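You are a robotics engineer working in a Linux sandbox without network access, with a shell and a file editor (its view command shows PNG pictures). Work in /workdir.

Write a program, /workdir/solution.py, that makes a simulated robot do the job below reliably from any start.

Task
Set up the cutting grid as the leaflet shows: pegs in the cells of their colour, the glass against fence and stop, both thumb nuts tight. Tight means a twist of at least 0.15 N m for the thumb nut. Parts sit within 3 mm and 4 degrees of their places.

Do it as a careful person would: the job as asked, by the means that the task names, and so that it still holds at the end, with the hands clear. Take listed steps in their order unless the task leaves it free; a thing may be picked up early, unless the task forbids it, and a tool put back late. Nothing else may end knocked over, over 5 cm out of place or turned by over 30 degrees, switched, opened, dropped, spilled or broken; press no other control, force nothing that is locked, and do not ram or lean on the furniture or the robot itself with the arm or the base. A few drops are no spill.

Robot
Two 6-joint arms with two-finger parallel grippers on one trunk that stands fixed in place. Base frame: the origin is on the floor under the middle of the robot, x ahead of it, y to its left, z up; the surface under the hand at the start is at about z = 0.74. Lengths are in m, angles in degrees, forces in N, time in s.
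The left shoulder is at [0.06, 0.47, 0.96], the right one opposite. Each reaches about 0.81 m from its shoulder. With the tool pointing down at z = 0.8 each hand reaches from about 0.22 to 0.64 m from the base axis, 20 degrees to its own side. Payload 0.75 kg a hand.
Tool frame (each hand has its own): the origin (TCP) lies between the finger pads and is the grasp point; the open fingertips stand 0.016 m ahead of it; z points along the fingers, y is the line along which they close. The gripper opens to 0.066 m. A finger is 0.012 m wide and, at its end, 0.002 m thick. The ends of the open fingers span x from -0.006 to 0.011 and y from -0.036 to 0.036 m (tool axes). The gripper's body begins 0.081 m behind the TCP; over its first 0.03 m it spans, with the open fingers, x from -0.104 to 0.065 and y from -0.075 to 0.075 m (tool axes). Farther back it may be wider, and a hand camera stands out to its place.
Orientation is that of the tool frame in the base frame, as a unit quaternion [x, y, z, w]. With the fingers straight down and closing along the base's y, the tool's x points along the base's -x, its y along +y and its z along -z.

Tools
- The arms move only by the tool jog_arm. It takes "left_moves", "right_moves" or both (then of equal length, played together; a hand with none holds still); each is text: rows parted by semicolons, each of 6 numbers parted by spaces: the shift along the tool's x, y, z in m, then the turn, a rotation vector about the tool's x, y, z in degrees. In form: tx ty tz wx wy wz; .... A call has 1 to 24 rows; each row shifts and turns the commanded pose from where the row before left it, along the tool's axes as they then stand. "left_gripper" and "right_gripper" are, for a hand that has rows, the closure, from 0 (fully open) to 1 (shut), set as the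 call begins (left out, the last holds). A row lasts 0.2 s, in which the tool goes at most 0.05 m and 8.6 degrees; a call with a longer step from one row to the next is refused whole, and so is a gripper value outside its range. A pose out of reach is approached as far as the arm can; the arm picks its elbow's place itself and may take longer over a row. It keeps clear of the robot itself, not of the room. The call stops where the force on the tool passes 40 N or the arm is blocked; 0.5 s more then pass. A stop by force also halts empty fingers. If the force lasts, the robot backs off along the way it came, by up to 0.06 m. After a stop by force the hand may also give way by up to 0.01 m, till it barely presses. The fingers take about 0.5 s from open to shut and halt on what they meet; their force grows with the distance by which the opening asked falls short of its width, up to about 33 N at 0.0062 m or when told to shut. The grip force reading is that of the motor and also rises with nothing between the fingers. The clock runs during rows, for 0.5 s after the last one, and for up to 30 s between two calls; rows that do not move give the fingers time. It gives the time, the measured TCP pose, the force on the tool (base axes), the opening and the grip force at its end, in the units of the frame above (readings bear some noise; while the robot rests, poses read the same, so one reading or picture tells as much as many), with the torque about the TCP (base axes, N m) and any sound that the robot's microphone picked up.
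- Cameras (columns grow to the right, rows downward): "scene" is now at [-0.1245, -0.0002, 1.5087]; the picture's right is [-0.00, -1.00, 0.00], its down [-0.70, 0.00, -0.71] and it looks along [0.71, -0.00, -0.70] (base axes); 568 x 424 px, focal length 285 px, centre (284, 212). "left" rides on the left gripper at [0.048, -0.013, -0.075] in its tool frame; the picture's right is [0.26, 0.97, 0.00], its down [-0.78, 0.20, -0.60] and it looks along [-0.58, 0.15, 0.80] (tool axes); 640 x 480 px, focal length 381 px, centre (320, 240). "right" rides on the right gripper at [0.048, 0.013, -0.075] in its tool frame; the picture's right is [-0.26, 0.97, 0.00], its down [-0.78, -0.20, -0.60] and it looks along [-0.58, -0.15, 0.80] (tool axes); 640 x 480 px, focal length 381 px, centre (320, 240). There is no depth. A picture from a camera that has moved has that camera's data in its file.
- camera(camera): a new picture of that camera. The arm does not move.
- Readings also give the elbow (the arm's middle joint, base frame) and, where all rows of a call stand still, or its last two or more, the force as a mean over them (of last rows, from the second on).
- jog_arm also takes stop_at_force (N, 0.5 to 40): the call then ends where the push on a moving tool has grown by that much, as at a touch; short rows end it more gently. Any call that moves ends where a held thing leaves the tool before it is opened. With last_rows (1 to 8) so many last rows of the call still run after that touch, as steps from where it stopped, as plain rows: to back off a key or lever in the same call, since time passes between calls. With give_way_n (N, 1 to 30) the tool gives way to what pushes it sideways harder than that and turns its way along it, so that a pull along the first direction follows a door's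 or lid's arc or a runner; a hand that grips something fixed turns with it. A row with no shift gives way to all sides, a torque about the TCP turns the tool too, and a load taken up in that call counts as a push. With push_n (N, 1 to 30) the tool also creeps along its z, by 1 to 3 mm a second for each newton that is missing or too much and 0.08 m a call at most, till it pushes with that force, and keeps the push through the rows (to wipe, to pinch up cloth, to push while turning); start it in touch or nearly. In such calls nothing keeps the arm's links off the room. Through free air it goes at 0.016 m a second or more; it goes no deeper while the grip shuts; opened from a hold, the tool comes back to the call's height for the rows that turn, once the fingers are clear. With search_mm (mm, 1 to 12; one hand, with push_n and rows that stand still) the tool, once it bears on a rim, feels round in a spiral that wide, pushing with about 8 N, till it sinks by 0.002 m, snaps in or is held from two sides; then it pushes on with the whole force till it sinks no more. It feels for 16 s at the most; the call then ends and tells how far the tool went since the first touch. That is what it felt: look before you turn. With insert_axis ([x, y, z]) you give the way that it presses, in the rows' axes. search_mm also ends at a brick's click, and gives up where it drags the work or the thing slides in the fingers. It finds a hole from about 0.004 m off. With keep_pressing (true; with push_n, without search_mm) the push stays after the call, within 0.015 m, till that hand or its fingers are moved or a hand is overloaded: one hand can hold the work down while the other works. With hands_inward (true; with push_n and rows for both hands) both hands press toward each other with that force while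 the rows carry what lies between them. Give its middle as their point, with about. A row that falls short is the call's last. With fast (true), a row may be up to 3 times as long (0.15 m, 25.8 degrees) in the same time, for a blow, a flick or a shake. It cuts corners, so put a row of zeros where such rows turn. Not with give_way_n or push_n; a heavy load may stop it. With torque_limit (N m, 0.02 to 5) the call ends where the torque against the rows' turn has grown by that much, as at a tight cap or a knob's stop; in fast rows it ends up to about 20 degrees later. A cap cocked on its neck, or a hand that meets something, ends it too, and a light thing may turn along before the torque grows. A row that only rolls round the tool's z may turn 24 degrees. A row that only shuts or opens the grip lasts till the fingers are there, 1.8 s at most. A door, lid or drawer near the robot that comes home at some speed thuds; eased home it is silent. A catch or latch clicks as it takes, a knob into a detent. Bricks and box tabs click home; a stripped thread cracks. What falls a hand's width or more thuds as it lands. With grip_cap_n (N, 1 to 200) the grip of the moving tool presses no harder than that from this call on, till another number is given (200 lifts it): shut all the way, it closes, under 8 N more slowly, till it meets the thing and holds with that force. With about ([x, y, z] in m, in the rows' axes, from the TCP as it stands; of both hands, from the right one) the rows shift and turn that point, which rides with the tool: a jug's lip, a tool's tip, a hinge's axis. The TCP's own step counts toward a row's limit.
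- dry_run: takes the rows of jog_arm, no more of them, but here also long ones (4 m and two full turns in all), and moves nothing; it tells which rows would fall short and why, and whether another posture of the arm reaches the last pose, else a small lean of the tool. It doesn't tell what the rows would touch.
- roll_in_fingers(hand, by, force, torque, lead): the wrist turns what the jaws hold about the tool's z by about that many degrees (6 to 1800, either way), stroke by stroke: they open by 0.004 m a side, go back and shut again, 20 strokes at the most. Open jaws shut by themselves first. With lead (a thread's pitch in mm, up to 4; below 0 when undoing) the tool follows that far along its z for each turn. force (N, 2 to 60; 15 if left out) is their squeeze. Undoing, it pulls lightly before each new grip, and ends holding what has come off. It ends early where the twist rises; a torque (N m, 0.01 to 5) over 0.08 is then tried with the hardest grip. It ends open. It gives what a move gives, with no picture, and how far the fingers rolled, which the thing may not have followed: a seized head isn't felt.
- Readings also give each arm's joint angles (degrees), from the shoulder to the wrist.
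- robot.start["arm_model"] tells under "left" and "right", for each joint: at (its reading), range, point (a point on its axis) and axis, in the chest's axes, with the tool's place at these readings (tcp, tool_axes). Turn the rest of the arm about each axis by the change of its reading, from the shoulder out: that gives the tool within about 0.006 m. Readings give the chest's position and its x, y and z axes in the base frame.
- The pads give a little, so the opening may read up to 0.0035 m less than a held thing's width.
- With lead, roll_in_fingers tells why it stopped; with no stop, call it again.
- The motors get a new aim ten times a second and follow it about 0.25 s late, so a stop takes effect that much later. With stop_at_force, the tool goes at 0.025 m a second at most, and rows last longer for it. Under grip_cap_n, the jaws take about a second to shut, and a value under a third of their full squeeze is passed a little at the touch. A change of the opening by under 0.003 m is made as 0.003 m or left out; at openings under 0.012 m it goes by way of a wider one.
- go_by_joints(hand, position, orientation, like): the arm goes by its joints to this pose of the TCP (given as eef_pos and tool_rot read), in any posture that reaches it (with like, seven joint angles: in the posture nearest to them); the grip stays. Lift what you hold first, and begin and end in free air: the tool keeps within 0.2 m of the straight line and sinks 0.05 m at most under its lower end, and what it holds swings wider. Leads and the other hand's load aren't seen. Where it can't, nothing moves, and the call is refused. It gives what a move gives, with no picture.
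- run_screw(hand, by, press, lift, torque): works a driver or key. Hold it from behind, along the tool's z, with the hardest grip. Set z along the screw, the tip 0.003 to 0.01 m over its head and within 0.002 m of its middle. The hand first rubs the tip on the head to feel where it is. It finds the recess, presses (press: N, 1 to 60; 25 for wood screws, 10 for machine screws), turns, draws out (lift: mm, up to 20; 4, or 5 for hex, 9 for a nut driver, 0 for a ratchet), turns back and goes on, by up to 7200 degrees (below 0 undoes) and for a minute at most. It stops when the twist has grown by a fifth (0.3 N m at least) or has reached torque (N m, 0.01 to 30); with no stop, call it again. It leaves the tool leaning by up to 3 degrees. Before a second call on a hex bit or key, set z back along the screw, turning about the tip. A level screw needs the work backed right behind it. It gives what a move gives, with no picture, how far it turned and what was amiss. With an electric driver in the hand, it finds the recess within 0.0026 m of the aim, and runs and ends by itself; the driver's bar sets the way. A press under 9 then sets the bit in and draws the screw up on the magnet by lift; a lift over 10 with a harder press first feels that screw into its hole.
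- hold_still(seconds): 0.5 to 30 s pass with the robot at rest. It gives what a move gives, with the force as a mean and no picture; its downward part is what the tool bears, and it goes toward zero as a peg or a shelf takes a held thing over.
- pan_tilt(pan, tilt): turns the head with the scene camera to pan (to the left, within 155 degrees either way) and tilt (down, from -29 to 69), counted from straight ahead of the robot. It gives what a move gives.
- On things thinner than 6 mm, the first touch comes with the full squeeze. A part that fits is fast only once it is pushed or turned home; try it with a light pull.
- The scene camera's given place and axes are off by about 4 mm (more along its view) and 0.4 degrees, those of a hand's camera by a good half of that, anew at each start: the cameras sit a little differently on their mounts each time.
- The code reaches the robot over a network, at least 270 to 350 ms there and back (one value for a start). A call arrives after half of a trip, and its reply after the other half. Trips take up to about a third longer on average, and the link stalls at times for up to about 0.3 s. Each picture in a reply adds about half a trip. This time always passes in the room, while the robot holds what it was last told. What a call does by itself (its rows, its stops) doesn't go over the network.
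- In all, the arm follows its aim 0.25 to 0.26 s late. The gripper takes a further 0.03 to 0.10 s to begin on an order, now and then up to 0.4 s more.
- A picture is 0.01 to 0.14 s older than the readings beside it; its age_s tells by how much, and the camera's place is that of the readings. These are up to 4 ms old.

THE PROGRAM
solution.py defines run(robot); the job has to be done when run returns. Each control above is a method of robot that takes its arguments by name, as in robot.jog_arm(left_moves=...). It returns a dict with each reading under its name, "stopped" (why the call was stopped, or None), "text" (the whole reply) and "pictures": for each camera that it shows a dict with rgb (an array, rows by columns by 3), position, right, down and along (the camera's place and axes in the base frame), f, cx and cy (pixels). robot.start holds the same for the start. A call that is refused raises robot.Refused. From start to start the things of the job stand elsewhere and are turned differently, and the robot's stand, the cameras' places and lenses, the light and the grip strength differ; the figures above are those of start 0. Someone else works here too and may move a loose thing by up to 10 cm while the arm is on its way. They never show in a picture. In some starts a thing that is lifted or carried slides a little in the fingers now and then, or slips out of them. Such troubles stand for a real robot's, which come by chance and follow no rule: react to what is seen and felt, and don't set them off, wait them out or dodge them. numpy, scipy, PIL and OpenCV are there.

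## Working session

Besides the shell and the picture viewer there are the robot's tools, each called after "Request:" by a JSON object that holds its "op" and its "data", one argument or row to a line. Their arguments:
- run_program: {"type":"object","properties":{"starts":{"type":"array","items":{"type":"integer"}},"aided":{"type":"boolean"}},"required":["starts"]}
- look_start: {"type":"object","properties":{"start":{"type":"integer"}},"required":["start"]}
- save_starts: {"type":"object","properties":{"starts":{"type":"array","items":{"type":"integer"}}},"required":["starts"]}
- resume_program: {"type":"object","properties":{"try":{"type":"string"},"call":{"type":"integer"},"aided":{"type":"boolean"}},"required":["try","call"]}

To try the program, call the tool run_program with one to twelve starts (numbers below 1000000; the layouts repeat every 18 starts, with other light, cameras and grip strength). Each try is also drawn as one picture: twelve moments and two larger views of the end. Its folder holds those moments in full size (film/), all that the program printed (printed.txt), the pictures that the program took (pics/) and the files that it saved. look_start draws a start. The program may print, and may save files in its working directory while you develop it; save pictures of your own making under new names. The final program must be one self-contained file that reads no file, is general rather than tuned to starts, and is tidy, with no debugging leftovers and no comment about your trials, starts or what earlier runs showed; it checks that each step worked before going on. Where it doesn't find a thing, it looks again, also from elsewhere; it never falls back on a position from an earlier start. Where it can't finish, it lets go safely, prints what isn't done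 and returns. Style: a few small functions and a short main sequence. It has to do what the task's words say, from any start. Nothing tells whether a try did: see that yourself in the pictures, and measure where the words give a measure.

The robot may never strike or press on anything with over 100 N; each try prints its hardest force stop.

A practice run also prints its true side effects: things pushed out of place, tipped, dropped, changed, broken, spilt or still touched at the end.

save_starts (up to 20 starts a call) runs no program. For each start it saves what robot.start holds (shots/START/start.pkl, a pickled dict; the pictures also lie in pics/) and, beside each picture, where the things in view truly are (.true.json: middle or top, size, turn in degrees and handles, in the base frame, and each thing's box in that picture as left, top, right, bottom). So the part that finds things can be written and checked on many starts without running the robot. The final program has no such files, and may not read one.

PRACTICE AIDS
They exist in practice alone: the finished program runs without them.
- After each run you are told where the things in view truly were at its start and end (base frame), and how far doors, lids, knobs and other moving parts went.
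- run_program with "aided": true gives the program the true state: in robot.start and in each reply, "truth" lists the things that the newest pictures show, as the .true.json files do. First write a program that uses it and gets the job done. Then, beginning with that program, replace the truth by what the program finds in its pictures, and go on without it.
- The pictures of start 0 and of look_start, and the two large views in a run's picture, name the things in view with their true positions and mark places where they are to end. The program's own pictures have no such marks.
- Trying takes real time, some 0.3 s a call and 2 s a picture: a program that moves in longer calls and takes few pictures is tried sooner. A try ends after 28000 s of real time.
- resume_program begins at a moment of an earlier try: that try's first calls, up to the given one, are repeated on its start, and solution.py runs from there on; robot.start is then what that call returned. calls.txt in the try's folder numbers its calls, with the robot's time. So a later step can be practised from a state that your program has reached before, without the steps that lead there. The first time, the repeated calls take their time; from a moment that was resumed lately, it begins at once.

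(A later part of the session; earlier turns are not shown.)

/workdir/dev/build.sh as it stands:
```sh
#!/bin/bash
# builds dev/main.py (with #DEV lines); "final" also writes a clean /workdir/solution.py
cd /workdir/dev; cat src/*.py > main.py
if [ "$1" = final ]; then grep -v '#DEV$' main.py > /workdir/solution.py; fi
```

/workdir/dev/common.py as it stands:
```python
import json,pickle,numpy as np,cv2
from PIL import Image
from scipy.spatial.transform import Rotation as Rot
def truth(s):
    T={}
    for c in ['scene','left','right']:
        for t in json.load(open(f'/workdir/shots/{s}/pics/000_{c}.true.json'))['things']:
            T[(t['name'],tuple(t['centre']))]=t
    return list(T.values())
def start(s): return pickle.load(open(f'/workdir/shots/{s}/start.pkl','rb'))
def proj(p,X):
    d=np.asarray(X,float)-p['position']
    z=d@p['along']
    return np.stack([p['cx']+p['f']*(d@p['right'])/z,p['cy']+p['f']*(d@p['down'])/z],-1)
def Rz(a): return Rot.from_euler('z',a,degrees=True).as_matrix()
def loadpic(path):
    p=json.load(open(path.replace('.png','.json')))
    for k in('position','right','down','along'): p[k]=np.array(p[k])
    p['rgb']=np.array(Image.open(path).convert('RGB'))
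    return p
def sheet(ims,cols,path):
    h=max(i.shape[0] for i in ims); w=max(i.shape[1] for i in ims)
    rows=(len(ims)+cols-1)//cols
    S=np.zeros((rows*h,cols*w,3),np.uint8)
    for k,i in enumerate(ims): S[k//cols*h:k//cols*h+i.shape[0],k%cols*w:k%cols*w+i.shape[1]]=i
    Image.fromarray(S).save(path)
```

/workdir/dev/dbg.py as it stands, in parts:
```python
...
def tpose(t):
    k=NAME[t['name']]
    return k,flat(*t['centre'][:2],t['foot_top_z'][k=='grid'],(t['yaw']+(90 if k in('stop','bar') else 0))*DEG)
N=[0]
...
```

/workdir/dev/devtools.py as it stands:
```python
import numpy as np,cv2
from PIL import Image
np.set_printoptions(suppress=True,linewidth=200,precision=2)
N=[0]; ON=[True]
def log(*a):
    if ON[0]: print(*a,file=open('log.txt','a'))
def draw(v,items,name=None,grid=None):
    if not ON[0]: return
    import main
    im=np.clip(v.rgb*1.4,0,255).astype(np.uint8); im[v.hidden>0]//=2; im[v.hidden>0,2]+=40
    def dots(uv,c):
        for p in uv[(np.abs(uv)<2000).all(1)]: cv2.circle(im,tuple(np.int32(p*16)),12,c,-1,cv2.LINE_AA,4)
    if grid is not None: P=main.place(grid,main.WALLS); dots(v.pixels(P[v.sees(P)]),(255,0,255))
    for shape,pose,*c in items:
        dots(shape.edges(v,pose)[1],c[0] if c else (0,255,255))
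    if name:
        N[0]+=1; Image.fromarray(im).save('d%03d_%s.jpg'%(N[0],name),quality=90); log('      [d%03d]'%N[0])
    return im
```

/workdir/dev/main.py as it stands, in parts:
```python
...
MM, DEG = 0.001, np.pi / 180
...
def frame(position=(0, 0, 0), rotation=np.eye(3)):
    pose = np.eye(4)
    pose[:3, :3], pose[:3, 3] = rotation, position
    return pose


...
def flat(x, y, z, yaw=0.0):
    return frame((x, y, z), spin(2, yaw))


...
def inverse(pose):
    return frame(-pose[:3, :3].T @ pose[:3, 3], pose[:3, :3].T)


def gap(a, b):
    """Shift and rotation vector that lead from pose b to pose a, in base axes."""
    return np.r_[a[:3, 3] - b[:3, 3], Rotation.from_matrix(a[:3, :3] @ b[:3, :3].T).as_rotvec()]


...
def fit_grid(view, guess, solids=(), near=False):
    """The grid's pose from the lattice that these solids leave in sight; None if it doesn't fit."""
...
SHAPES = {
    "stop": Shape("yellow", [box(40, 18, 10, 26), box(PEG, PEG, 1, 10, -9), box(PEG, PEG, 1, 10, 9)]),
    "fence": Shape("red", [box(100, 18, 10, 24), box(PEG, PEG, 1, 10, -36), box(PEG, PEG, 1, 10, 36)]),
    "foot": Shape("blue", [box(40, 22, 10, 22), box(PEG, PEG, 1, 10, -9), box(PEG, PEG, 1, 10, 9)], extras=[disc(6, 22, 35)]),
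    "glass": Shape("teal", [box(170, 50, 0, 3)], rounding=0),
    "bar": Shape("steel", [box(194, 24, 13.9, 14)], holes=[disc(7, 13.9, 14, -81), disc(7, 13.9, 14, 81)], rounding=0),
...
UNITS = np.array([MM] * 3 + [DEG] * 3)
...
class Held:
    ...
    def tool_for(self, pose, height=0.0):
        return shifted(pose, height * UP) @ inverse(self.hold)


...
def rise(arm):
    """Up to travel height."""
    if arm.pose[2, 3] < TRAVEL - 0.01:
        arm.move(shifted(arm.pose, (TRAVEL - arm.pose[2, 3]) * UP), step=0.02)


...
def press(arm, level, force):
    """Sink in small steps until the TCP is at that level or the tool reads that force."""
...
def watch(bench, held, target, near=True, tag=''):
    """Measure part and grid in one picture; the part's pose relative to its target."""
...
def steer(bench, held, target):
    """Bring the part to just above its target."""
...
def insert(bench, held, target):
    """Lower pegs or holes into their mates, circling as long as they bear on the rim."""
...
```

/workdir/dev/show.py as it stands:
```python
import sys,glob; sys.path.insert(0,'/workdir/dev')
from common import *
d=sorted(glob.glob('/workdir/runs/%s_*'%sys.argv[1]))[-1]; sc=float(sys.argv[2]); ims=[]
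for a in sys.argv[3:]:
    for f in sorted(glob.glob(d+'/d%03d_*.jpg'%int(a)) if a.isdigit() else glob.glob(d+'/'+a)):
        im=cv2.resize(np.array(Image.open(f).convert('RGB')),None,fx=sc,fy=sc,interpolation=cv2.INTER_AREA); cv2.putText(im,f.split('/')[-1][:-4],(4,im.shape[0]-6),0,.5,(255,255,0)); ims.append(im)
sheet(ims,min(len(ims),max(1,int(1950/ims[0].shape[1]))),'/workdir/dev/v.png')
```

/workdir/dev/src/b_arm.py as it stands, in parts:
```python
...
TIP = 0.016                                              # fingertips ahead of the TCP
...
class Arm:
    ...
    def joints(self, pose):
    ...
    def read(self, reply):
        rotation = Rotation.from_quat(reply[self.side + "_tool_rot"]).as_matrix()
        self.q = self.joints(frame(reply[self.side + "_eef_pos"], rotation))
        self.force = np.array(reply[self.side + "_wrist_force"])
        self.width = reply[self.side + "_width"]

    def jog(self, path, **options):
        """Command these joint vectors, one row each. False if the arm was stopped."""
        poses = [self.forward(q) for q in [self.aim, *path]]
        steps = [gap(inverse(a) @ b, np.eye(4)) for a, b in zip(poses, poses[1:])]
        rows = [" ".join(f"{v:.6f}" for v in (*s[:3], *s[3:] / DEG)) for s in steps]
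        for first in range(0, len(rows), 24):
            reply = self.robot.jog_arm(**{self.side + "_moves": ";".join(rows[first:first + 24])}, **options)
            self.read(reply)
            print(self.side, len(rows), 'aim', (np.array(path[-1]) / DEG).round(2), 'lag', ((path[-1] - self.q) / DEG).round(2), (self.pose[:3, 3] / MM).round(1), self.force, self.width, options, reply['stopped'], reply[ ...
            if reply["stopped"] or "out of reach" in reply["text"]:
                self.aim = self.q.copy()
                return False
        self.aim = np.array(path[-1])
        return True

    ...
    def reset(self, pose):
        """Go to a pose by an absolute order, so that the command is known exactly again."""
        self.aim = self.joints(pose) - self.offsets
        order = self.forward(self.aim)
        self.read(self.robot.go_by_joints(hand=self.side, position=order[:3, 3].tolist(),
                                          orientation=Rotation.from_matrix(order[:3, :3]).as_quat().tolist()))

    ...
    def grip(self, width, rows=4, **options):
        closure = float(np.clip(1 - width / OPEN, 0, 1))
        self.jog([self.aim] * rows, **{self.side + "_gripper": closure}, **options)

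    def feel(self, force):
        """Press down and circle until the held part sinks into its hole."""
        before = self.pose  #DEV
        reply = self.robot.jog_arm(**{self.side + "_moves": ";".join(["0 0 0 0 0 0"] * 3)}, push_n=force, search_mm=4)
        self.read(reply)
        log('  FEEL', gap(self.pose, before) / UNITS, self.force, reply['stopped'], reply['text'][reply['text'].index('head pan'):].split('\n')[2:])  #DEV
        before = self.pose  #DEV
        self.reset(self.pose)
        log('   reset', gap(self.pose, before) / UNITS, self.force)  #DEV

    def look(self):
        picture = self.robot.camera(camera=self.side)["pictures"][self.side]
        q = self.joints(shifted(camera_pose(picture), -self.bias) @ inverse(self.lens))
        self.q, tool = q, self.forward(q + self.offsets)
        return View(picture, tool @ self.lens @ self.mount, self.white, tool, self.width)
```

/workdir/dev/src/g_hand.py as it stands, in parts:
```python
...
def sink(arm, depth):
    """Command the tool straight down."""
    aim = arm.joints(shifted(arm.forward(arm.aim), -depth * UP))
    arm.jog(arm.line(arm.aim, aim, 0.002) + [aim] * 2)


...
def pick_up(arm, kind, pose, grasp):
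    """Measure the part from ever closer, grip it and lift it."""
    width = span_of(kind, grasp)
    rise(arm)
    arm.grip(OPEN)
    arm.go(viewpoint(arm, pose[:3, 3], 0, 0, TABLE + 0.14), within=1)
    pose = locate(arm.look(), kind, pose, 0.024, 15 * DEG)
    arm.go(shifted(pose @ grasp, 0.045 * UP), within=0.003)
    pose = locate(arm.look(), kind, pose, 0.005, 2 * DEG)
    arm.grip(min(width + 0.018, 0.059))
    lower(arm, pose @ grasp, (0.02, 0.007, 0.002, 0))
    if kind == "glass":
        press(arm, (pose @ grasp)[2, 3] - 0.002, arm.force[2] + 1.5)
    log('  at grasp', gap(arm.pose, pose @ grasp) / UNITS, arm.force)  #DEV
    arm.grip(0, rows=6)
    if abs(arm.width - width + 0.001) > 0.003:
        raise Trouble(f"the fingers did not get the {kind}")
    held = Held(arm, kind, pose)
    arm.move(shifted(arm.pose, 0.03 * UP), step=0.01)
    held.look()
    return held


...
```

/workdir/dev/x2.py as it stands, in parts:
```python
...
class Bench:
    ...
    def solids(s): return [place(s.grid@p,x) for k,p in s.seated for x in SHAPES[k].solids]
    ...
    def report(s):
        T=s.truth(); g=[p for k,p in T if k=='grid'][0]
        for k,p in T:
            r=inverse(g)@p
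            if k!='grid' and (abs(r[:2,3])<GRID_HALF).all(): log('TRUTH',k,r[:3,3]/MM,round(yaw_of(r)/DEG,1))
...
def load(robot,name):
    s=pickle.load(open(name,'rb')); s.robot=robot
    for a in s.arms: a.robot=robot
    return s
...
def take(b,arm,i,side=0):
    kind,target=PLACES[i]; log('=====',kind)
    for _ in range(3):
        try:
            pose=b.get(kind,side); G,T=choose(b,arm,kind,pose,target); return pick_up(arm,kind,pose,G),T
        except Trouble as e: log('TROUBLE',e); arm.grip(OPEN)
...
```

View /workdir/start0/pics/000_scene.png

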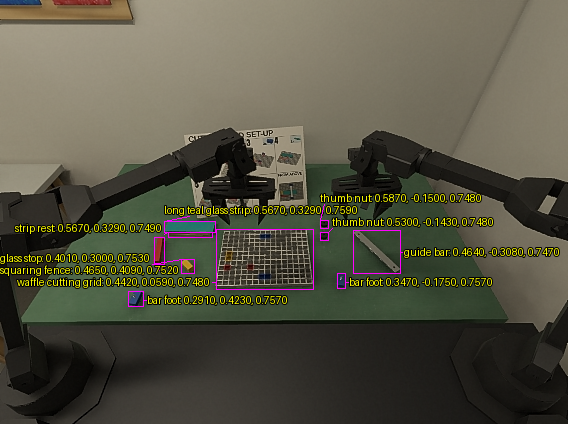

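```bash
cd /workdir/dev; python show.py 027 1 47 48 49 52 53 54; grep -n "" ../runs/027_start4/jog.txt | sed -n '175,215p' | cut -c1-220
```

```text
175:left 16 aim [-28.21  62.44  40.41  -0.48  74.44  56.6 ] lag [ 0.16  0.   -1.15  0.76  0.86 -0.01] [558.  186.9 829.6] [-17.8   9.1   0.1] 0.0493 {} None []
176:left 4 aim [-28.18  65.37  39.57   0.35  75.42  56.33] lag [ 0.14 -0.09 -0.93  0.79  0.68 -0.2 ] [554.  192.8 804.9] [-17.6   9.6   1.1] 0.0493 {} None []
177:left 4 aim [-28.18  65.69  39.88   0.35  74.47  56.33] lag [ 0.13 -0.04 -0.56  0.73  0.66 -0.2 ] [556.6 191.7 802.5] [-5.3  2.4  1.5] 0.0493 {} None []
178:left 4 aim [-28.18  65.73  40.16   0.35  75.22  56.33] lag [ 0.1  -0.2  -0.23  0.67  0.87 -0.21] [554.9 193.2 800.8] [ 0.  -0.8  1.2] 0.0493 {} None []
179:left 6 aim [-28.42  67.33  41.07   0.35  72.13  56.33] lag [-0.06 -0.14 -0.24  0.62  0.49 -0.12] [554.8 192.5 781. ] [-0.1  0.1  2. ] 0.0493 {} None []
180:left 5 aim [-28.42  67.97  41.07   0.3   72.18  56.27] lag [-0.08  0.05 -0.49  0.63  0.53 -0.21] [552.3 193.9 775.2] [-3.2  2.7  4.5] 0.0493 {} None []
181:left 4 aim [-28.42  68.26  41.12   0.3   71.85  56.27] lag [-0.01  0.18 -0.51  0.54  0.55 -0.12] [552.5 193.4 773.4] [-4.6  3.1  4.6] 0.0493 {} None []
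182:left 4 aim [-28.42  68.54  41.15   0.3   71.53  56.27] lag [-0.02  0.03 -0.2   0.63  0.25 -0.08] [552.5 193.2 770.5] [-8.8  6.4  4.9] 0.0493 {} None []
183:left 5 aim [-28.42  68.54  41.15   0.3   71.53  56.27] lag [-0.05 -0.24 -0.14  0.69  0.21 -0.21] [551.9 193.6 768.1] [-7.3  4.   2.9] 0.0612 {'left_gripper': 0.0712121212121214} None []
184:left 8 aim [-28.42  59.73  37.78   0.3   80.21  56.27] lag [-0.06 -2.31 -1.24  0.67  0.83 -0.16] [552.8 193.2 846.1] [-1.5  0.5 -5.4] 0.0612 {} None []
185:left 4 aim [-28.42  59.73  37.78   0.3   80.21  56.27] lag [-0.02 -2.22 -1.08  0.59  0.7  -0.11] [553.2 192.9 847.9] [ 5.7 -3.5 -4.9] 0.0661 {'left_gripper': 0.0} None []
186:left 17 aim [ 24.21 -14.79 112.41   0.3   80.44  17.44] lag [-0.83 -1.07 -1.    0.89  1.26 -1.06] [ 269.2  562.5 1005.7] [7.7 2.3 0.7] 0.0661 {} None []
187:left 4 aim [ 24.21 -14.79 112.41   0.3   80.44  17.44] lag [-0.9  -1.04 -1.14  0.95  1.22 -1.14] [ 268.5  562.2 1005.1] [6.6 2.2 0.4] 0.0661 {'left_gripper': 0.0} None []
188:left 16 aim [-30.09  38.67  73.4    0.72  67.53  -8.77] lag [-0.19  0.01 -0.8   0.64  0.61 -0.29] [464.1 230.2 882.4] [-11.2   7.3  -0.6] 0.0661 {} None []
189:left 14 aim [-28.33  64.13  39.3   -0.31  76.67  56.72] lag [ 0.29  0.22 -1.27  0.61  0.93  0.38] [551.8 188.7 819.8] [-17.7   9.3  -1.1] 0.0661 {} None []
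190:left 4 aim [-28.14  64.39  38.89   0.38  77.47  56.95] lag [ 0.21 -0.09 -0.62  0.72  0.43 -0.01] [553.4 193.2 819.6] [-17.5   8.9   1.5] 0.0661 {} None []
191:left 4 aim [-28.14  64.39  38.89   0.38  77.47  56.95] lag [ 0.22 -0.22 -0.36  0.58  0.23  0.21] [553.7 193.4 819.6] [-4.8  2.5  2.5] 0.0589 {'left_gripper': 0.10606060606060619} None []
192:left 7 aim [-28.54  66.31  40.25   0.38  73.37  56.23] lag [-0.12 -0.18  0.38  0.56 -0.08 -0.62] [558.1 190.4 798. ] [ 4.3 -1.1  3.8] 0.0589 {} None []
193:left 6 aim [-28.57  67.14  40.58   0.38  71.92  55.73] lag [-0.07 -0.18  0.34  0.64  0.02 -0.01] [558.4 188.8 787.8] [ 2.6 -2.3  3. ] 0.0589 {} None []
194:left 7 aim [-28.57  68.29  40.58   0.6   72.89  56.22] lag [-0.04 -0.06 -0.24  0.78  0.37  0.12] [551.2 193.  774.7] [1.2 0.1 2.9] 0.0589 {} None []
195:left 3 aim [-28.57  68.32  40.58   0.76  72.46  56.32] lag [-0.04 -0.23 -0.25  0.91  0.04  0.  ] [550.9 193.2 772.7] [-7.3  4.7  1.8] 0.0589 {} None []
196:left 3 aim [-28.57  68.4   40.6    0.76  72.37  56.32] lag [ 0.01 -0.17 -0.21  0.8  -0.03  0.08] [551.  193.1 772.6] [-9.9  6.7  2.4] 0.0589 {} None []
197:left 6 aim [-28.57  68.4   40.6    0.76  72.37  56.32] lag [-0.04 -0.19 -0.16  0.82  0.05 -0.22] [551.6 193.2 772.6] [-9.5  5.7  3.5] 0.0493 {'left_gripper': 1.0} None []
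198:left 8 aim [-28.57  63.25  39.06   0.76  75.7   56.32] lag [ 0.01 -2.61 -0.94  0.56  0.78 -0.1 ] [554.4 192.  803.4] [-1.1  1.3 -7.1] 0.0493 {} None []
199:left 5 aim [-28.57  60.65  36.71   0.76  79.75  56.32] lag [-0.04 -2.66 -0.72  0.73  0.37 -0.2 ] [556.7 190.7 841.8] [-1.8  1.1 -6.9] 0.0493 {} None []
200:left 14 aim [-59.85  85.87  -1.26   0.76  95.78  26.17] lag [-0.17  4.53 -9.57  0.39  5.08  0.06] [358.4 -55.  808.3] [-7.  14.1  0.5] 0.0493 {} None []
201:left 4 aim [-59.9   85.87  -1.26  -0.08  95.78  26.44] lag [ -0.14   4.07 -10.8    0.03   5.96   0.17] [354.9 -54.1 796.9] [  7.2 -11.5  -1. ] 0.0493 {} None []
202:left 4 aim [-59.64  85.87  -1.26   0.08  95.78  26.44] lag [  0.12   3.8  -11.08   0.21   6.03   0.  ] [354.1 -52.7 792.7] [-4.5  8.8 -3.1] 0.0493 {} None []
203:left 4 aim [-59.64  85.87  -1.26   0.21  95.78  26.44] lag [ 0.14  3.4  -8.81  0.32  4.64  0.03] [355.  -54.7 800.3] [-5.8 12.  -1.3] 0.0493 {} None []
204:left 4 aim [-59.58  85.87  -1.26   0.32  95.78  26.44] lag [ 0.11  3.54 -8.29  0.37  4.56 -0.06] [356.9 -55.8 804.6] [ 1.2 -4.8  0.9] 0.0493 {} None []
205:left 5 aim [-59.58  87.46  -1.26   0.44  94.21  26.44] lag [  0.09   5.66 -13.     0.31   6.99  -0.07] [356.9 -54.  785.5] [-9.3 15.1  0.2] 0.0493 {} None []
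206:left 6 aim [-59.8   88.5   -1.26  -0.09  93.17  26.21] lag [ -0.04   7.14 -14.75  -0.25   7.74  -0.21] [356.5 -55.  781. ] [-11.9  19.    1.2] 0.0493 {} None []
207:left 6 aim [-59.76  81.42   2.37   0.15  96.19  26.42] lag [-0.04  0.41 -0.8   0.08  0.23  0.02] [356.6 -54.9 838.6] [-2.2  6.3  0.8] 0.0493 {} None []
208:left 16 aim [-28.43  63.22  39.21  -0.21  75.46  56.65] lag [ 0.22  0.67 -1.94  0.85  0.92  0.06] [555.5 185.8 830.4] [-11.   6.  -1.] 0.0493 {} None []
209:left 4 aim [-28.34  65.79  38.24   0.72  76.5   56.65] lag [ 0.15  0.18 -0.9   1.06  0.22 -0.  ] [554.1 191.2 810.3] [-19.1   9.1  -0.4] 0.0493 {} None []
210:left 4 aim [-28.64  66.05  39.29   0.93  75.49  56.39] lag [-0.17  0.22 -0.85  1.27  0.43 -0.29] [553.1 191.9 803. ] [ 5.7 -3.8  2.7] 0.0493 {} None []
211:left 6 aim [-28.72  67.68  39.94   1.14  73.13  56.21] lag [-0.08  0.27 -0.54  1.    0.01 -0.16] [553.4 191.6 785.6] [-5.7  2.8  2.1] 0.0493 {} None []
212:left 6 aim [-28.72  68.62  39.94   1.15  73.03  56.16] lag [-0.08  0.65 -1.03  0.92  0.61 -0.18] [552.  192.7 777.7] [ 2.8 -0.1  3.1] 0.0493 {} None []
213:left 4 aim [-28.72  68.9   39.99   1.15  72.71  56.15] lag [-0.05  0.71 -0.99  0.92  0.51 -0.15] [551.9 192.4 775.5] [-5.4  3.1  5.6] 0.0493 {} None []
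214:left 4 aim [-28.72  69.18  40.02   1.15  72.39  56.14] lag [-0.05  0.75 -0.99  0.92  0.47 -0.16] [551.9 192.4 772.9] [-4.   2.4  4.7] 0.0493 {} None []
215:left 3 aim [-28.72  69.28  40.03   1.15  72.29  56.14] lag [-0.03  0.8  -0.99  0.98  0.64 -0.16] [552.4 191.7 772.4] [ 4.4 -2.7  4.9] 0.0493 {} None []
```

View /workdir/dev/v.png

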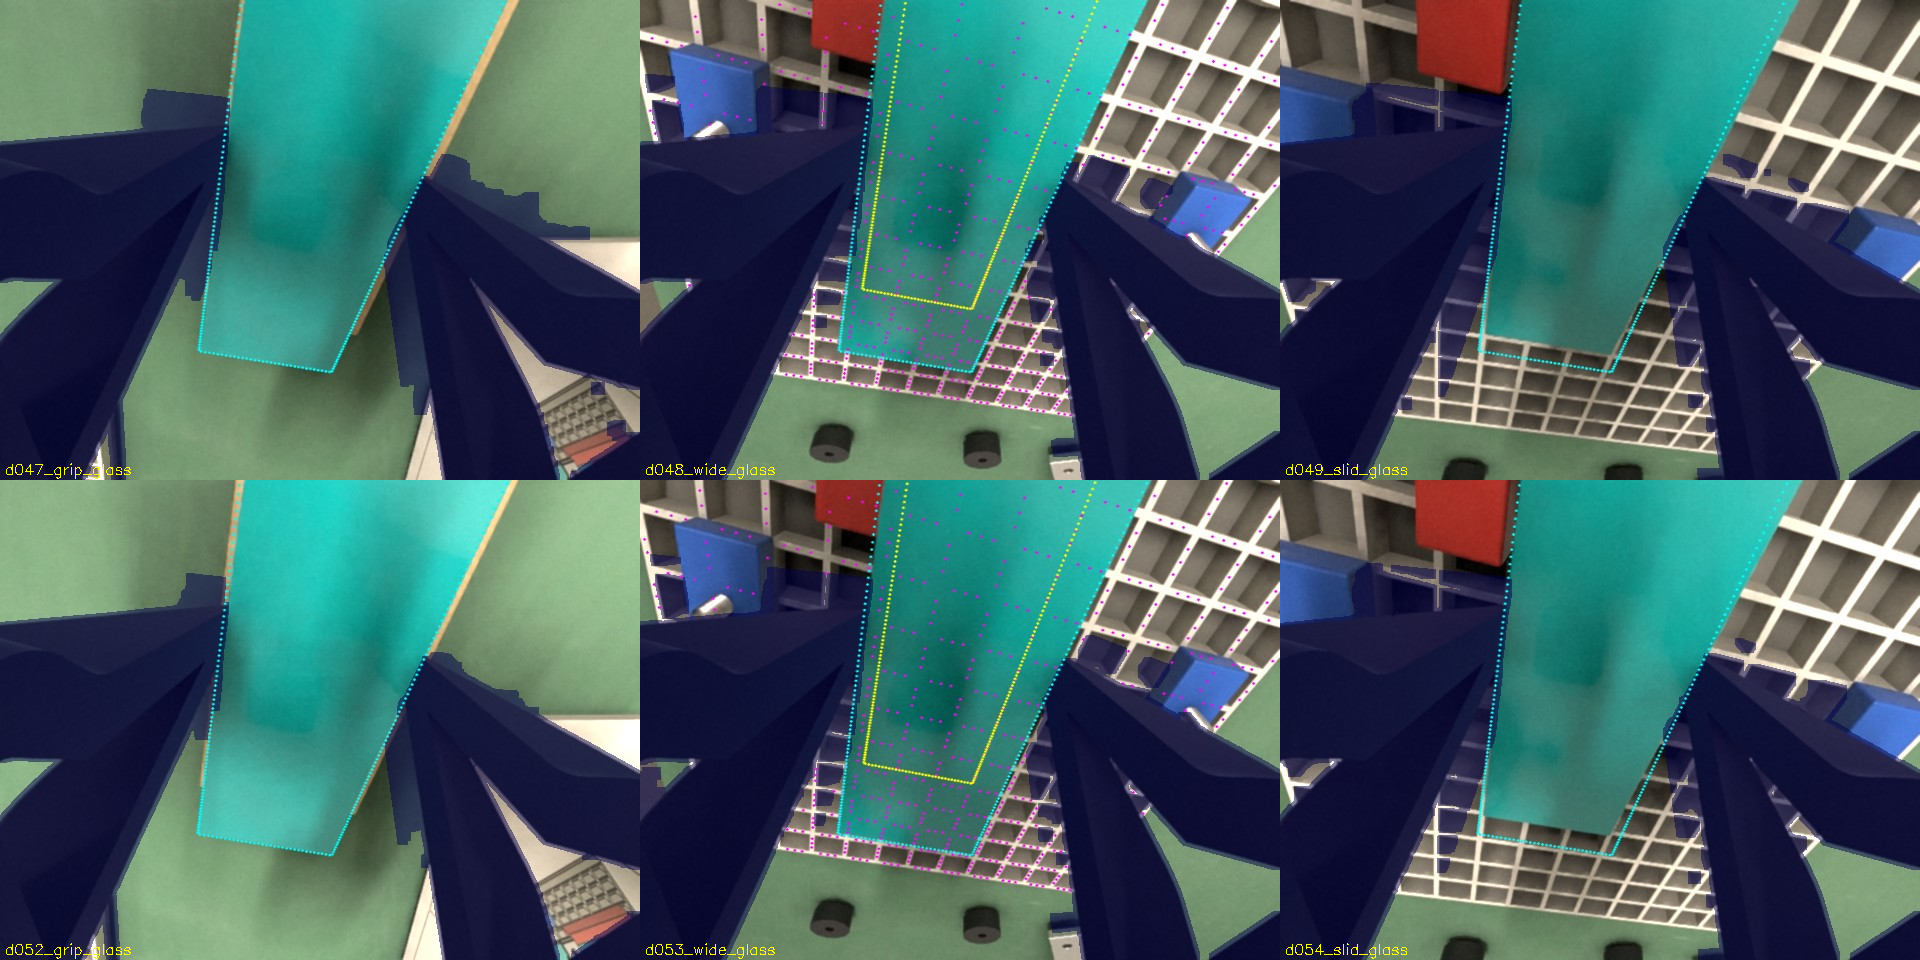

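```bash
cd /workdir/dev; python lay.py; cat common.py
```

```text
0 ['nut 0.62/58']
1 ['foot 0.58/-43', 'bar 0.60/-61', 'nut 0.64/-59']
2 []
3 []
4 []
5 ['foot 0.65/12']
6 ['nut 0.70/84']
7 ['bar 0.59/8', 'nut 0.63/88']
8 ['bar 0.62/-72', 'nut 0.65/58']
9 ['glass 0.61/73']
10 ['glass 0.59/-56', 'nut 0.61/49']
11 ['bar 0.65/-27', 'nut 0.62/-22']
12 []
13 ['nut 0.68/19', 'nut 0.62/50']
14 []
15 []
16 ['foot 0.64/-86']
17 ['nut 0.58/-18']
import json,pickle,numpy as np,cv2
from PIL import Image
from scipy.spatial.transform import Rotation as Rot
def truth(s):
    T={}
    for c in ['scene','left','right']:
        for t in json.load(open(f'/workdir/shots/{s}/pics/000_{c}.true.json'))['things']:
            T[(t['name'],tuple(t['centre']))]=t
    return list(T.values())
def start(s): return pickle.load(open(f'/workdir/shots/{s}/start.pkl','rb'))
def proj(p,X):
    d=np.asarray(X,float)-p['position']
    z=d@p['along']
    return np.stack([p['cx']+p['f']*(d@p['right'])/z,p['cy']+p['f']*(d@p['down'])/z],-1)
def Rz(a): return Rot.from_euler('z',a,degrees=True).as_matrix()
def loadpic(path):
    p=json.load(open(path.replace('.png','.json')))
    for k in('position','right','down','along'): p[k]=np.array(p[k])
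    p['rgb']=np.array(Image.open(path).convert('RGB'))
    return p
def sheet(ims,cols,path):
    h=max(i.shape[0] for i in ims); w=max(i.shape[1] for i in ims)
    rows=(len(ims)+cols-1)//cols
    S=np.zeros((rows*h,cols*w,3),np.uint8)
    for k,i in enumerate(ims): S[k//cols*h:k//cols*h+i.shape[0],k%cols*w:k%cols*w+i.shape[1]]=i
    Image.fromarray(S).save(path)
```

View /workdir/dev/v.png

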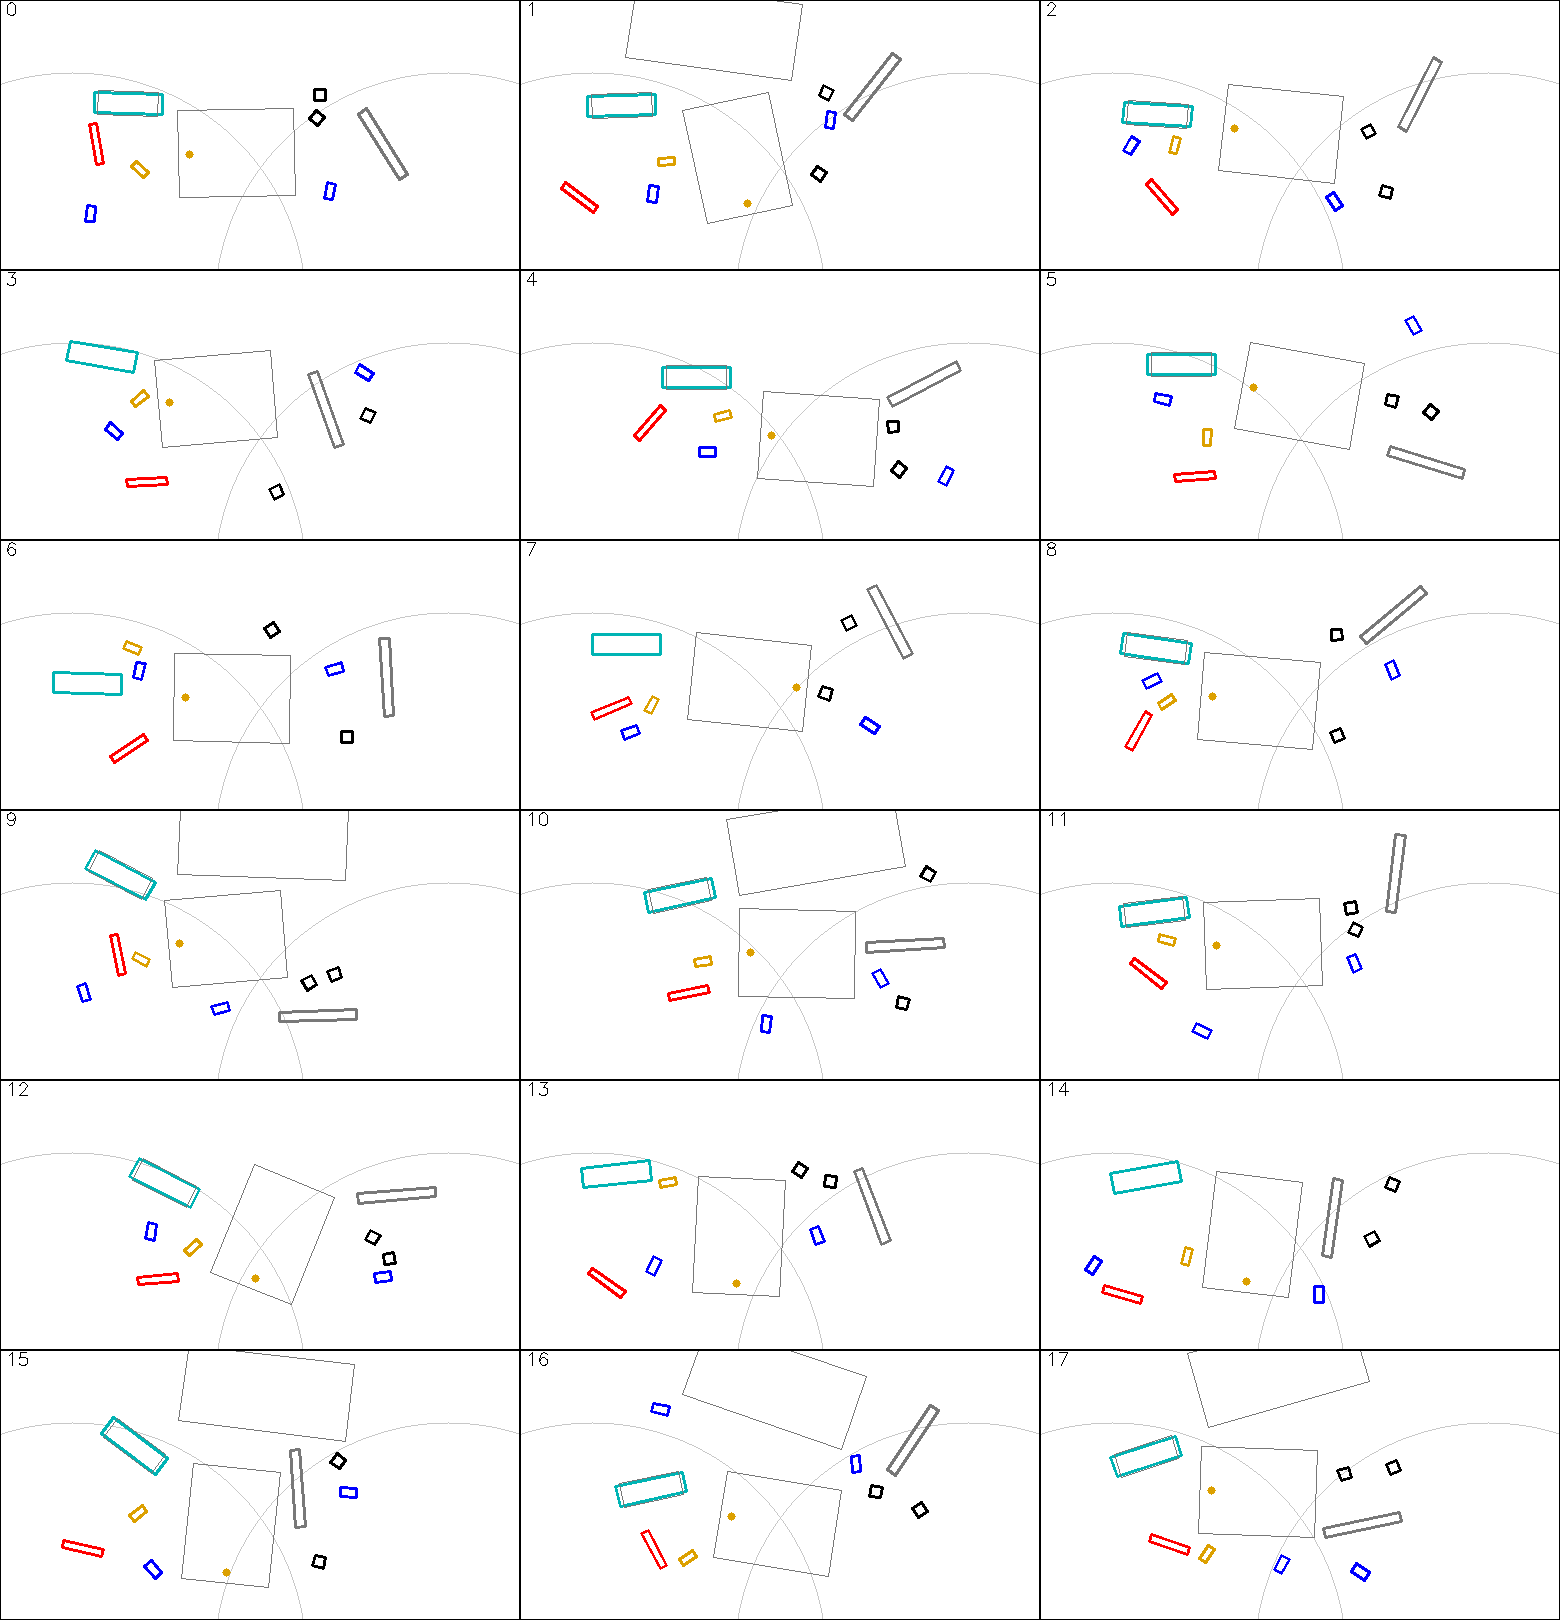

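```bash
cd /workdir/dev; tail -n 3 ../runs/027_start4/calls.txt; head -n 3 ../runs/027_start4/calls.txt; grep -n "t *406\|406\.[0-9]" ../runs/027_start4/calls.txt
cat > ../solution.py <<'E'
import sys; sys.path.insert(0,'/workdir/dev')
from x2 import *
def run(robot):
    b=load(robot,'/workdir/runs/027_start4/s3.pkl'); L,R=b.arms
    held,T=take(b,R,7,-1)
    arm=R
    steer(b,held,T@flat(0,0,.007))
    press(arm,held.tool_for(b.grid@T)[2,3],min(max(arm.force[2],2),5)+2.5)
    watch(b,held,T,tag='on')
    log('hold',held.hold[:3,3]/MM)
    for k in range(3):
        r=robot.roll_in_fingers(hand='right',by=720,force=15,torque=0.2,lead=1.0)
        arm.read(r); log(r['text'][r['text'].index('head pan'):],r['stopped'],r['t'],arm.force,arm.width,gap(inverse(b.grid@T)@held.pose,np.eye(4))/UNITS,arm.q/DEG)
        v=arm.look(); g=fit_grid(v,b.grid,b.solids(),True); draw(v,[(SHAPES['nut'],b.grid@T)],'rolled',g)
        log([ (t['centre'],t['foot_top_z'],t['yaw']) for t in robot.camera(camera='right')['truth'] if 'nut' in t['name']])
    arm.reset(arm.pose); rise(arm); b.report()
E
./build.sh
```

```text
373 708.8 s jog_arm
374 709.1 s camera
375 710.6 s hold_still
1 5.5 s jog_arm
2 7.6 s jog_arm
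3 8.7 s go_by_joints
208:208 406.2 s hold_still
209:209 406.6 s camera
```

Request:
{"op": "resume_program", "data": {
  "try": "027_start4",
  "call": 375,
  "aided": true
}}

```text
start 4: the program ran to its end; ended at 855 s after 46 calls; force stops 0; side effects: cg nut1 is still touched; picture: runs/028_start4/film.png
truly, at the start (base frame, m): waffle cutting grid middle [0.402, -0.096, 0.748], turned -94.0 degrees; squaring fence middle [0.443, 0.325, 0.752], turned 139.0 degrees; glass stop middle [0.46, 0.143, 0.753], turned -167.0 degrees; bar foot middle [0.37, 0.182, 0.757], turned -91.0 degrees; bar foot middle [0.31, -0.416, 0.757], turned -27.0 degrees; long teal glass strip middle [0.556, 0.21, 0.759], turned -90.0 degrees; guide bar middle [0.54, -0.361, 0.747], turned 28.0 degrees; thumb nut middle [0.433, -0.283, 0.748], turned -176.0 degrees; thumb nut middle [0.326, -0.297, 0.748], turned 140.0 degrees; strip rest middle [0.556, 0.21, 0.749], turned -90.0 degrees
truly, at the end (base frame, m): waffle cutting grid middle [0.354, -0.071, 0.748], turned -94.0 degrees; squaring fence middle [0.315, 0.013, 0.758], turned 86.0 degrees; glass stop middle [0.363, 0.045, 0.759], turned -94.0 degrees; bar foot middle [0.283, -0.56, 0.966], turned 24.0 degrees; bar foot middle [0.425, -0.087, 0.773], turned 109.0 degrees; long teal glass strip middle [0.556, 0.208, 0.759], turned -91.0 degrees; guide bar middle [0.245, -0.494, 0.949], turned -152.0 degrees; thumb nut middle [0.433, -0.283, 0.748], turned -176.0 degrees; thumb nut middle [0.282, -0.56, 0.99], turned 143.0 degrees
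```

```bash
cd /workdir/dev; W=400 ./lg 028; ls ../runs/028_start4; python show.py 028 0.75 3 4 5 6 7 8 9 10 11 12 13 14
```

```text
===== nut
  locate nut 0.52 0.72 [-10.31  -3.1   -0.    -0.     0.    -5.71]
  locate nut 0.99 0.89 [ 0.49 -0.52  0.    0.   -0.   -3.42]
  at grasp [-0.71 -0.83 -0.62 -0.05  0.29  0.05] [-1.1 -1.6  3.6]
  gripped nut 0.0255 [ 0.   -0.44  0.    0.    0.    0.  ] end 3.8358789831399918
  in hand nut 0.0255 -0.17
  in hand nut 0.0255 0.54
   grid fit 264 264 misfit 0.0 [-0.1  0.2 -0.4  0.1  0.3  0. ]
  wide miss [ 0.04  0.26 32.36  0.19  0.2  -0.18] [ -6.3 -11.9   0.8]
  in hand nut 0.0255 0.9
   grid fit 188 188 misfit 0.0 [ 0.  -0.2  0.3  0.   0.  -0. ]
  hover miss [ 1.27  0.13  5.73  0.03 -0.22  0.15] [2.  2.7 3.8]
  in hand nut 0.0255 1.24
   grid fit 177 177 misfit 0.0 [-0.2 -0.2  0.1 -0.   0.   0. ]
  low miss [ 0.55  0.56  2.46  0.09 -0.07 -0.14] [0.6 1.3 4.5]
  in hand nut 0.0255 0.51
   grid fit 190 190 misfit 0.0 [ 0.4  0.2 -0.2  0.  -0.  -0. ]
  low miss [ 0.31  1.28  1.28  0.26 -0.04 -0.08] [-2.2 -2.9  3.1]
  in hand nut 0.0255 0.65
   grid fit 197 197 misfit 0.0 [-0.3  0.   0.1  0.   0.   0. ]
  low miss [-0.78 -0.27  0.92 -0.16  0.22 -0.09] [-1.  -1.   4.1]
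   press 6.9 [0.6 2.2 3.5]
   press 5.7 [-0.7 -0.9  9.8]
  in hand nut 0.0252 -1.33
   grid fit 157 157 misfit 0.0 [ 0.2  0.   0.2 -0.  -0.  -0. ]
  on miss [-0.59 -0.76  5.64 -0.4   0.29 -0.11] [-0.7 -0.9  9.8]
hold [-2.04  0.   20.27]
head pan, tilt: [4.5, 50.7]
fingers rolled: 153.0
strokes: 5
stopped: the arm has no room for the strokes the arm has no room for the strokes 789.7 [-2.6 -5.2 -0.4] 0.0255 [  -1.98    2.52    9.03    0.9     1.63 -147.09] [ 62.42  46.24  78.23  -1.89  52.62 149.08]
   grid fit 106 175 misfit 0.0 [-0.2  0.2  0.2 -0.4 -0.3 -0. ]
[([0.433, -0.283, 0.748], [0.74, 0.756], -176.0), ([0.292, -0.062, 0.788], [0.779, 0.797], 28.0)]
head pan, tilt: [4.5, 50.7]
fingers rolled: 3.0
strokes: 3
stopped: the arm has no room for the strokes the arm has no room for the strokes 813.7 [0.2 2.6 1. ] 0.027 [  -0.26    2.78   10.33    3.63    0.95 -175.26] [ 61.61  46.24  77.98   0.28  53.32 175.27]
   grid fit 72 79 misfit 0.0 [ 0.1  0.2  0.1 -0.3 -0.2 -0.1]
[([0.433, -0.283, 0.748], [0.74, 0.756], -176.0), ([0.291, -0.062, 0.788], [0.779, 0.796], 28.0)]
head pan, tilt: [4.5, 50.7]
fingers rolled: 3.0
strokes: 3
stopped: the arm has no room for the strokes the arm has no room for the strokes 839.6 [1.  2.9 1.6] 0.027 [  -1.27    3.22   10.39    4.22    0.62 -175.9 ] [ 61.26  46.27  77.91   0.79  53.39 175.3 ]
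   grid fit 67 73 misfit 0.0 [ 0.3  0.2  0.2 -0.3 -0.3 -0. ]
[([0.433, -0.283, 0.748], [0.74, 0.756], -176.0), ([0.292, -0.062, 0.788], [0.779, 0.797], 28.0)]
TRUTH fence [-81.07 -44.76 -10.  ] -180.0
TRUTH stop [-116.35    0.89  -10.  ] 90.0
TRUTH foot [11.01 71.94  0.  ] -157.0
calls.txt
d001_loc_nut.jpg
d002_loc_nut.jpg
d003_grip_nut.jpg
d004_wide_nut.jpg
d005_hover_nut.jpg
d006_low_nut.jpg
d007_low_nut.jpg
d008_low_nut.jpg
d009_on_nut.jpg
d010_rolled.jpg
d011_rolled.jpg
d012_rolled.jpg
film
film.png
jog.txt
log.txt
pics
printed.txt
solution.py
```

View /workdir/dev/v.png

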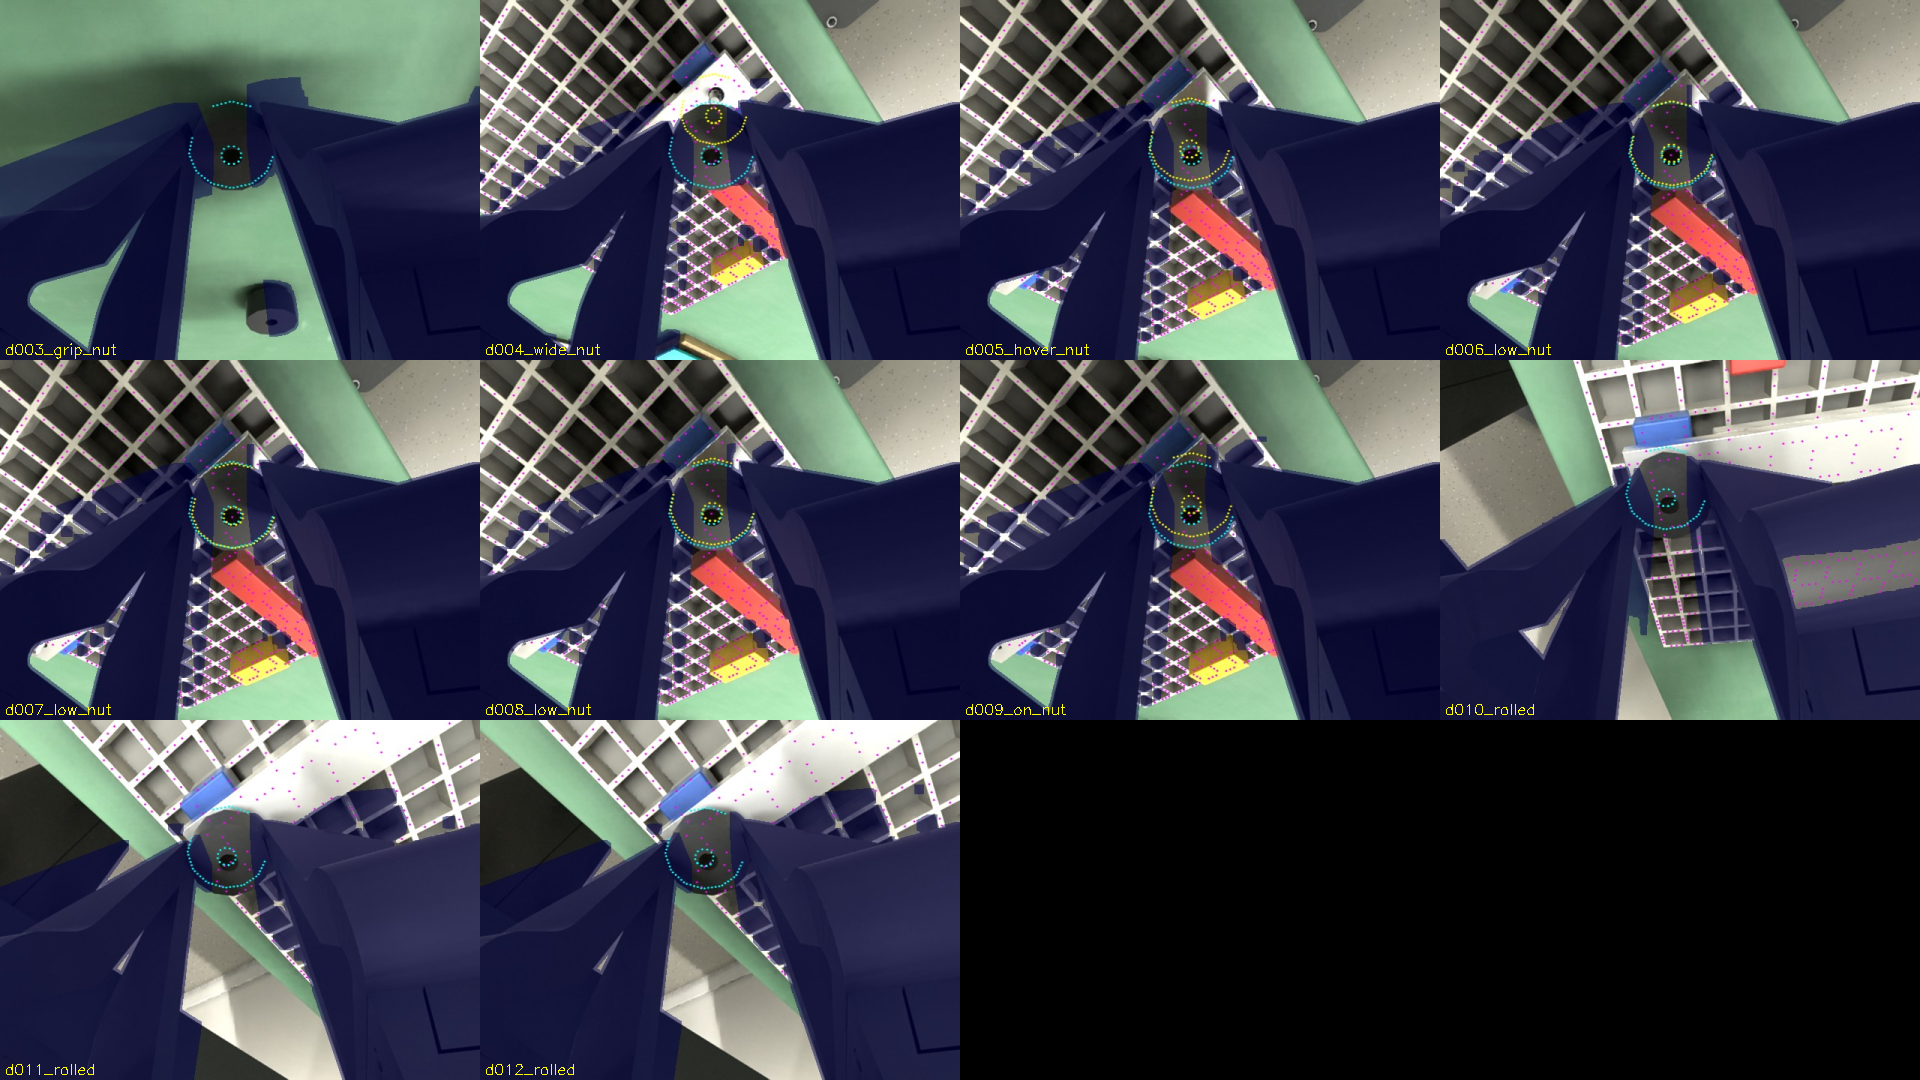

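```bash
cd /workdir/dev; python - <<'E'
import re
p='src/b_arm.py'; s=open(p).read()
a=s.index('    def feel(self'); b=s.index('    def look(self')
s=s[:a]+'''    def roll(self, angle, step=22 * DEG, wait=0, **options):
        """Turn the last joint alone to this angle. False if the twist stopped it."""
        angles = np.linspace(self.aim[5], angle, int(abs(angle - self.aim[5]) / step) + 2)[1:]
        return self.jog([self.aim] * wait + [np.r_[self.aim[:5], a] for a in angles], **options)

'''+s[b:]
s=s.replace('''        self.width = reply[self.side + "_width"]
''','''        self.width = reply[self.side + "_width"]
        self.twist = reply[self.side + "_ft_torque"][2]
''')
s=s.replace('''self.force, self.width, options,''','''self.force, self.twist, self.width, options,''')
open(p,'w').write(s)
p='src/g_hand.py'; s=open(p).read()
s=s.replace('''    arm.grip(0, rows=6)
    if abs(arm.width - width''','''    arm.grip(0, rows=6)
    if kind == "nut":                                    # a second grip crosswise centres it
        arm.grip(width + 0.008)
        arm.roll(arm.aim[5] - np.sign(arm.aim[5]) * 90 * DEG)
        arm.grip(0, rows=6)
        pose = frame((*(arm.pose @ frame((0, 0, TIP)))[:2, 3], pose[2, 3]), pose[:3, :3])
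    if abs(arm.width - width''')
open(p,'w').write(s)
E
cat > ../solution.py <<'E'
import sys; sys.path.insert(0,'/workdir/dev')
from x2 import *
def run(robot):
    b=load(robot,'/workdir/runs/027_start4/s3.pkl'); L,R=b.arms
    held,T=take(b,R,7,-1)
    arm=R
    T=T@flat(0,0,0,arm.joints(held.tool_for(b.grid@T))[5])
    def state(tag):
        r=robot.camera(camera='right'); 
        log(tag,r['t'],'miss',gap(inverse(b.grid@T)@held.pose,np.eye(4))/UNITS,'F',arm.force,'tw',arm.twist,arm.width,'q6',round(arm.q[5]/DEG,1),round(arm.aim[5]/DEG,1),[(t['centre'],t['yaw']) for t in r['truth'] if ('nut' in t['name'] and t['centre'][2]>.76) or 'waffle' in t['name'] or 'guide' in t['name']])
    steer(b,held,T@flat(0,0,.007))
    press(arm,held.tool_for(b.grid@T)[2,3],min(max(arm.force[2],2),5)+2.5)
    watch(b,held,T,tag='on'); state('on')
    log('hold',held.hold[:3,3]/MM)
    arm.roll(-120*DEG); state('back')
    arm.roll(120*DEG); state('first')
    for k in range(14):
        arm.grip(.036,rows=3); arm.roll(-120*DEG); state('open')
        if k==0: sink(arm,.002); state('sunk')
        arm.grip(0,rows=4)
        ok=arm.roll(120*DEG,step=(22 if k<7 else 8)*DEG,torque_limit=.25); state('stroke %d %s'%(k,ok))
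        if not ok: break
    arm.grip(.04,rows=4); state('released')
    v=arm.look(); g=fit_grid(v,b.grid,b.solids(),True); draw(v,[(SHAPES['nut'],b.grid@T)],'rolled',g)
    arm.reset(arm.pose); rise(arm); b.report()
E
./build.sh
```

```text
(no output)
```

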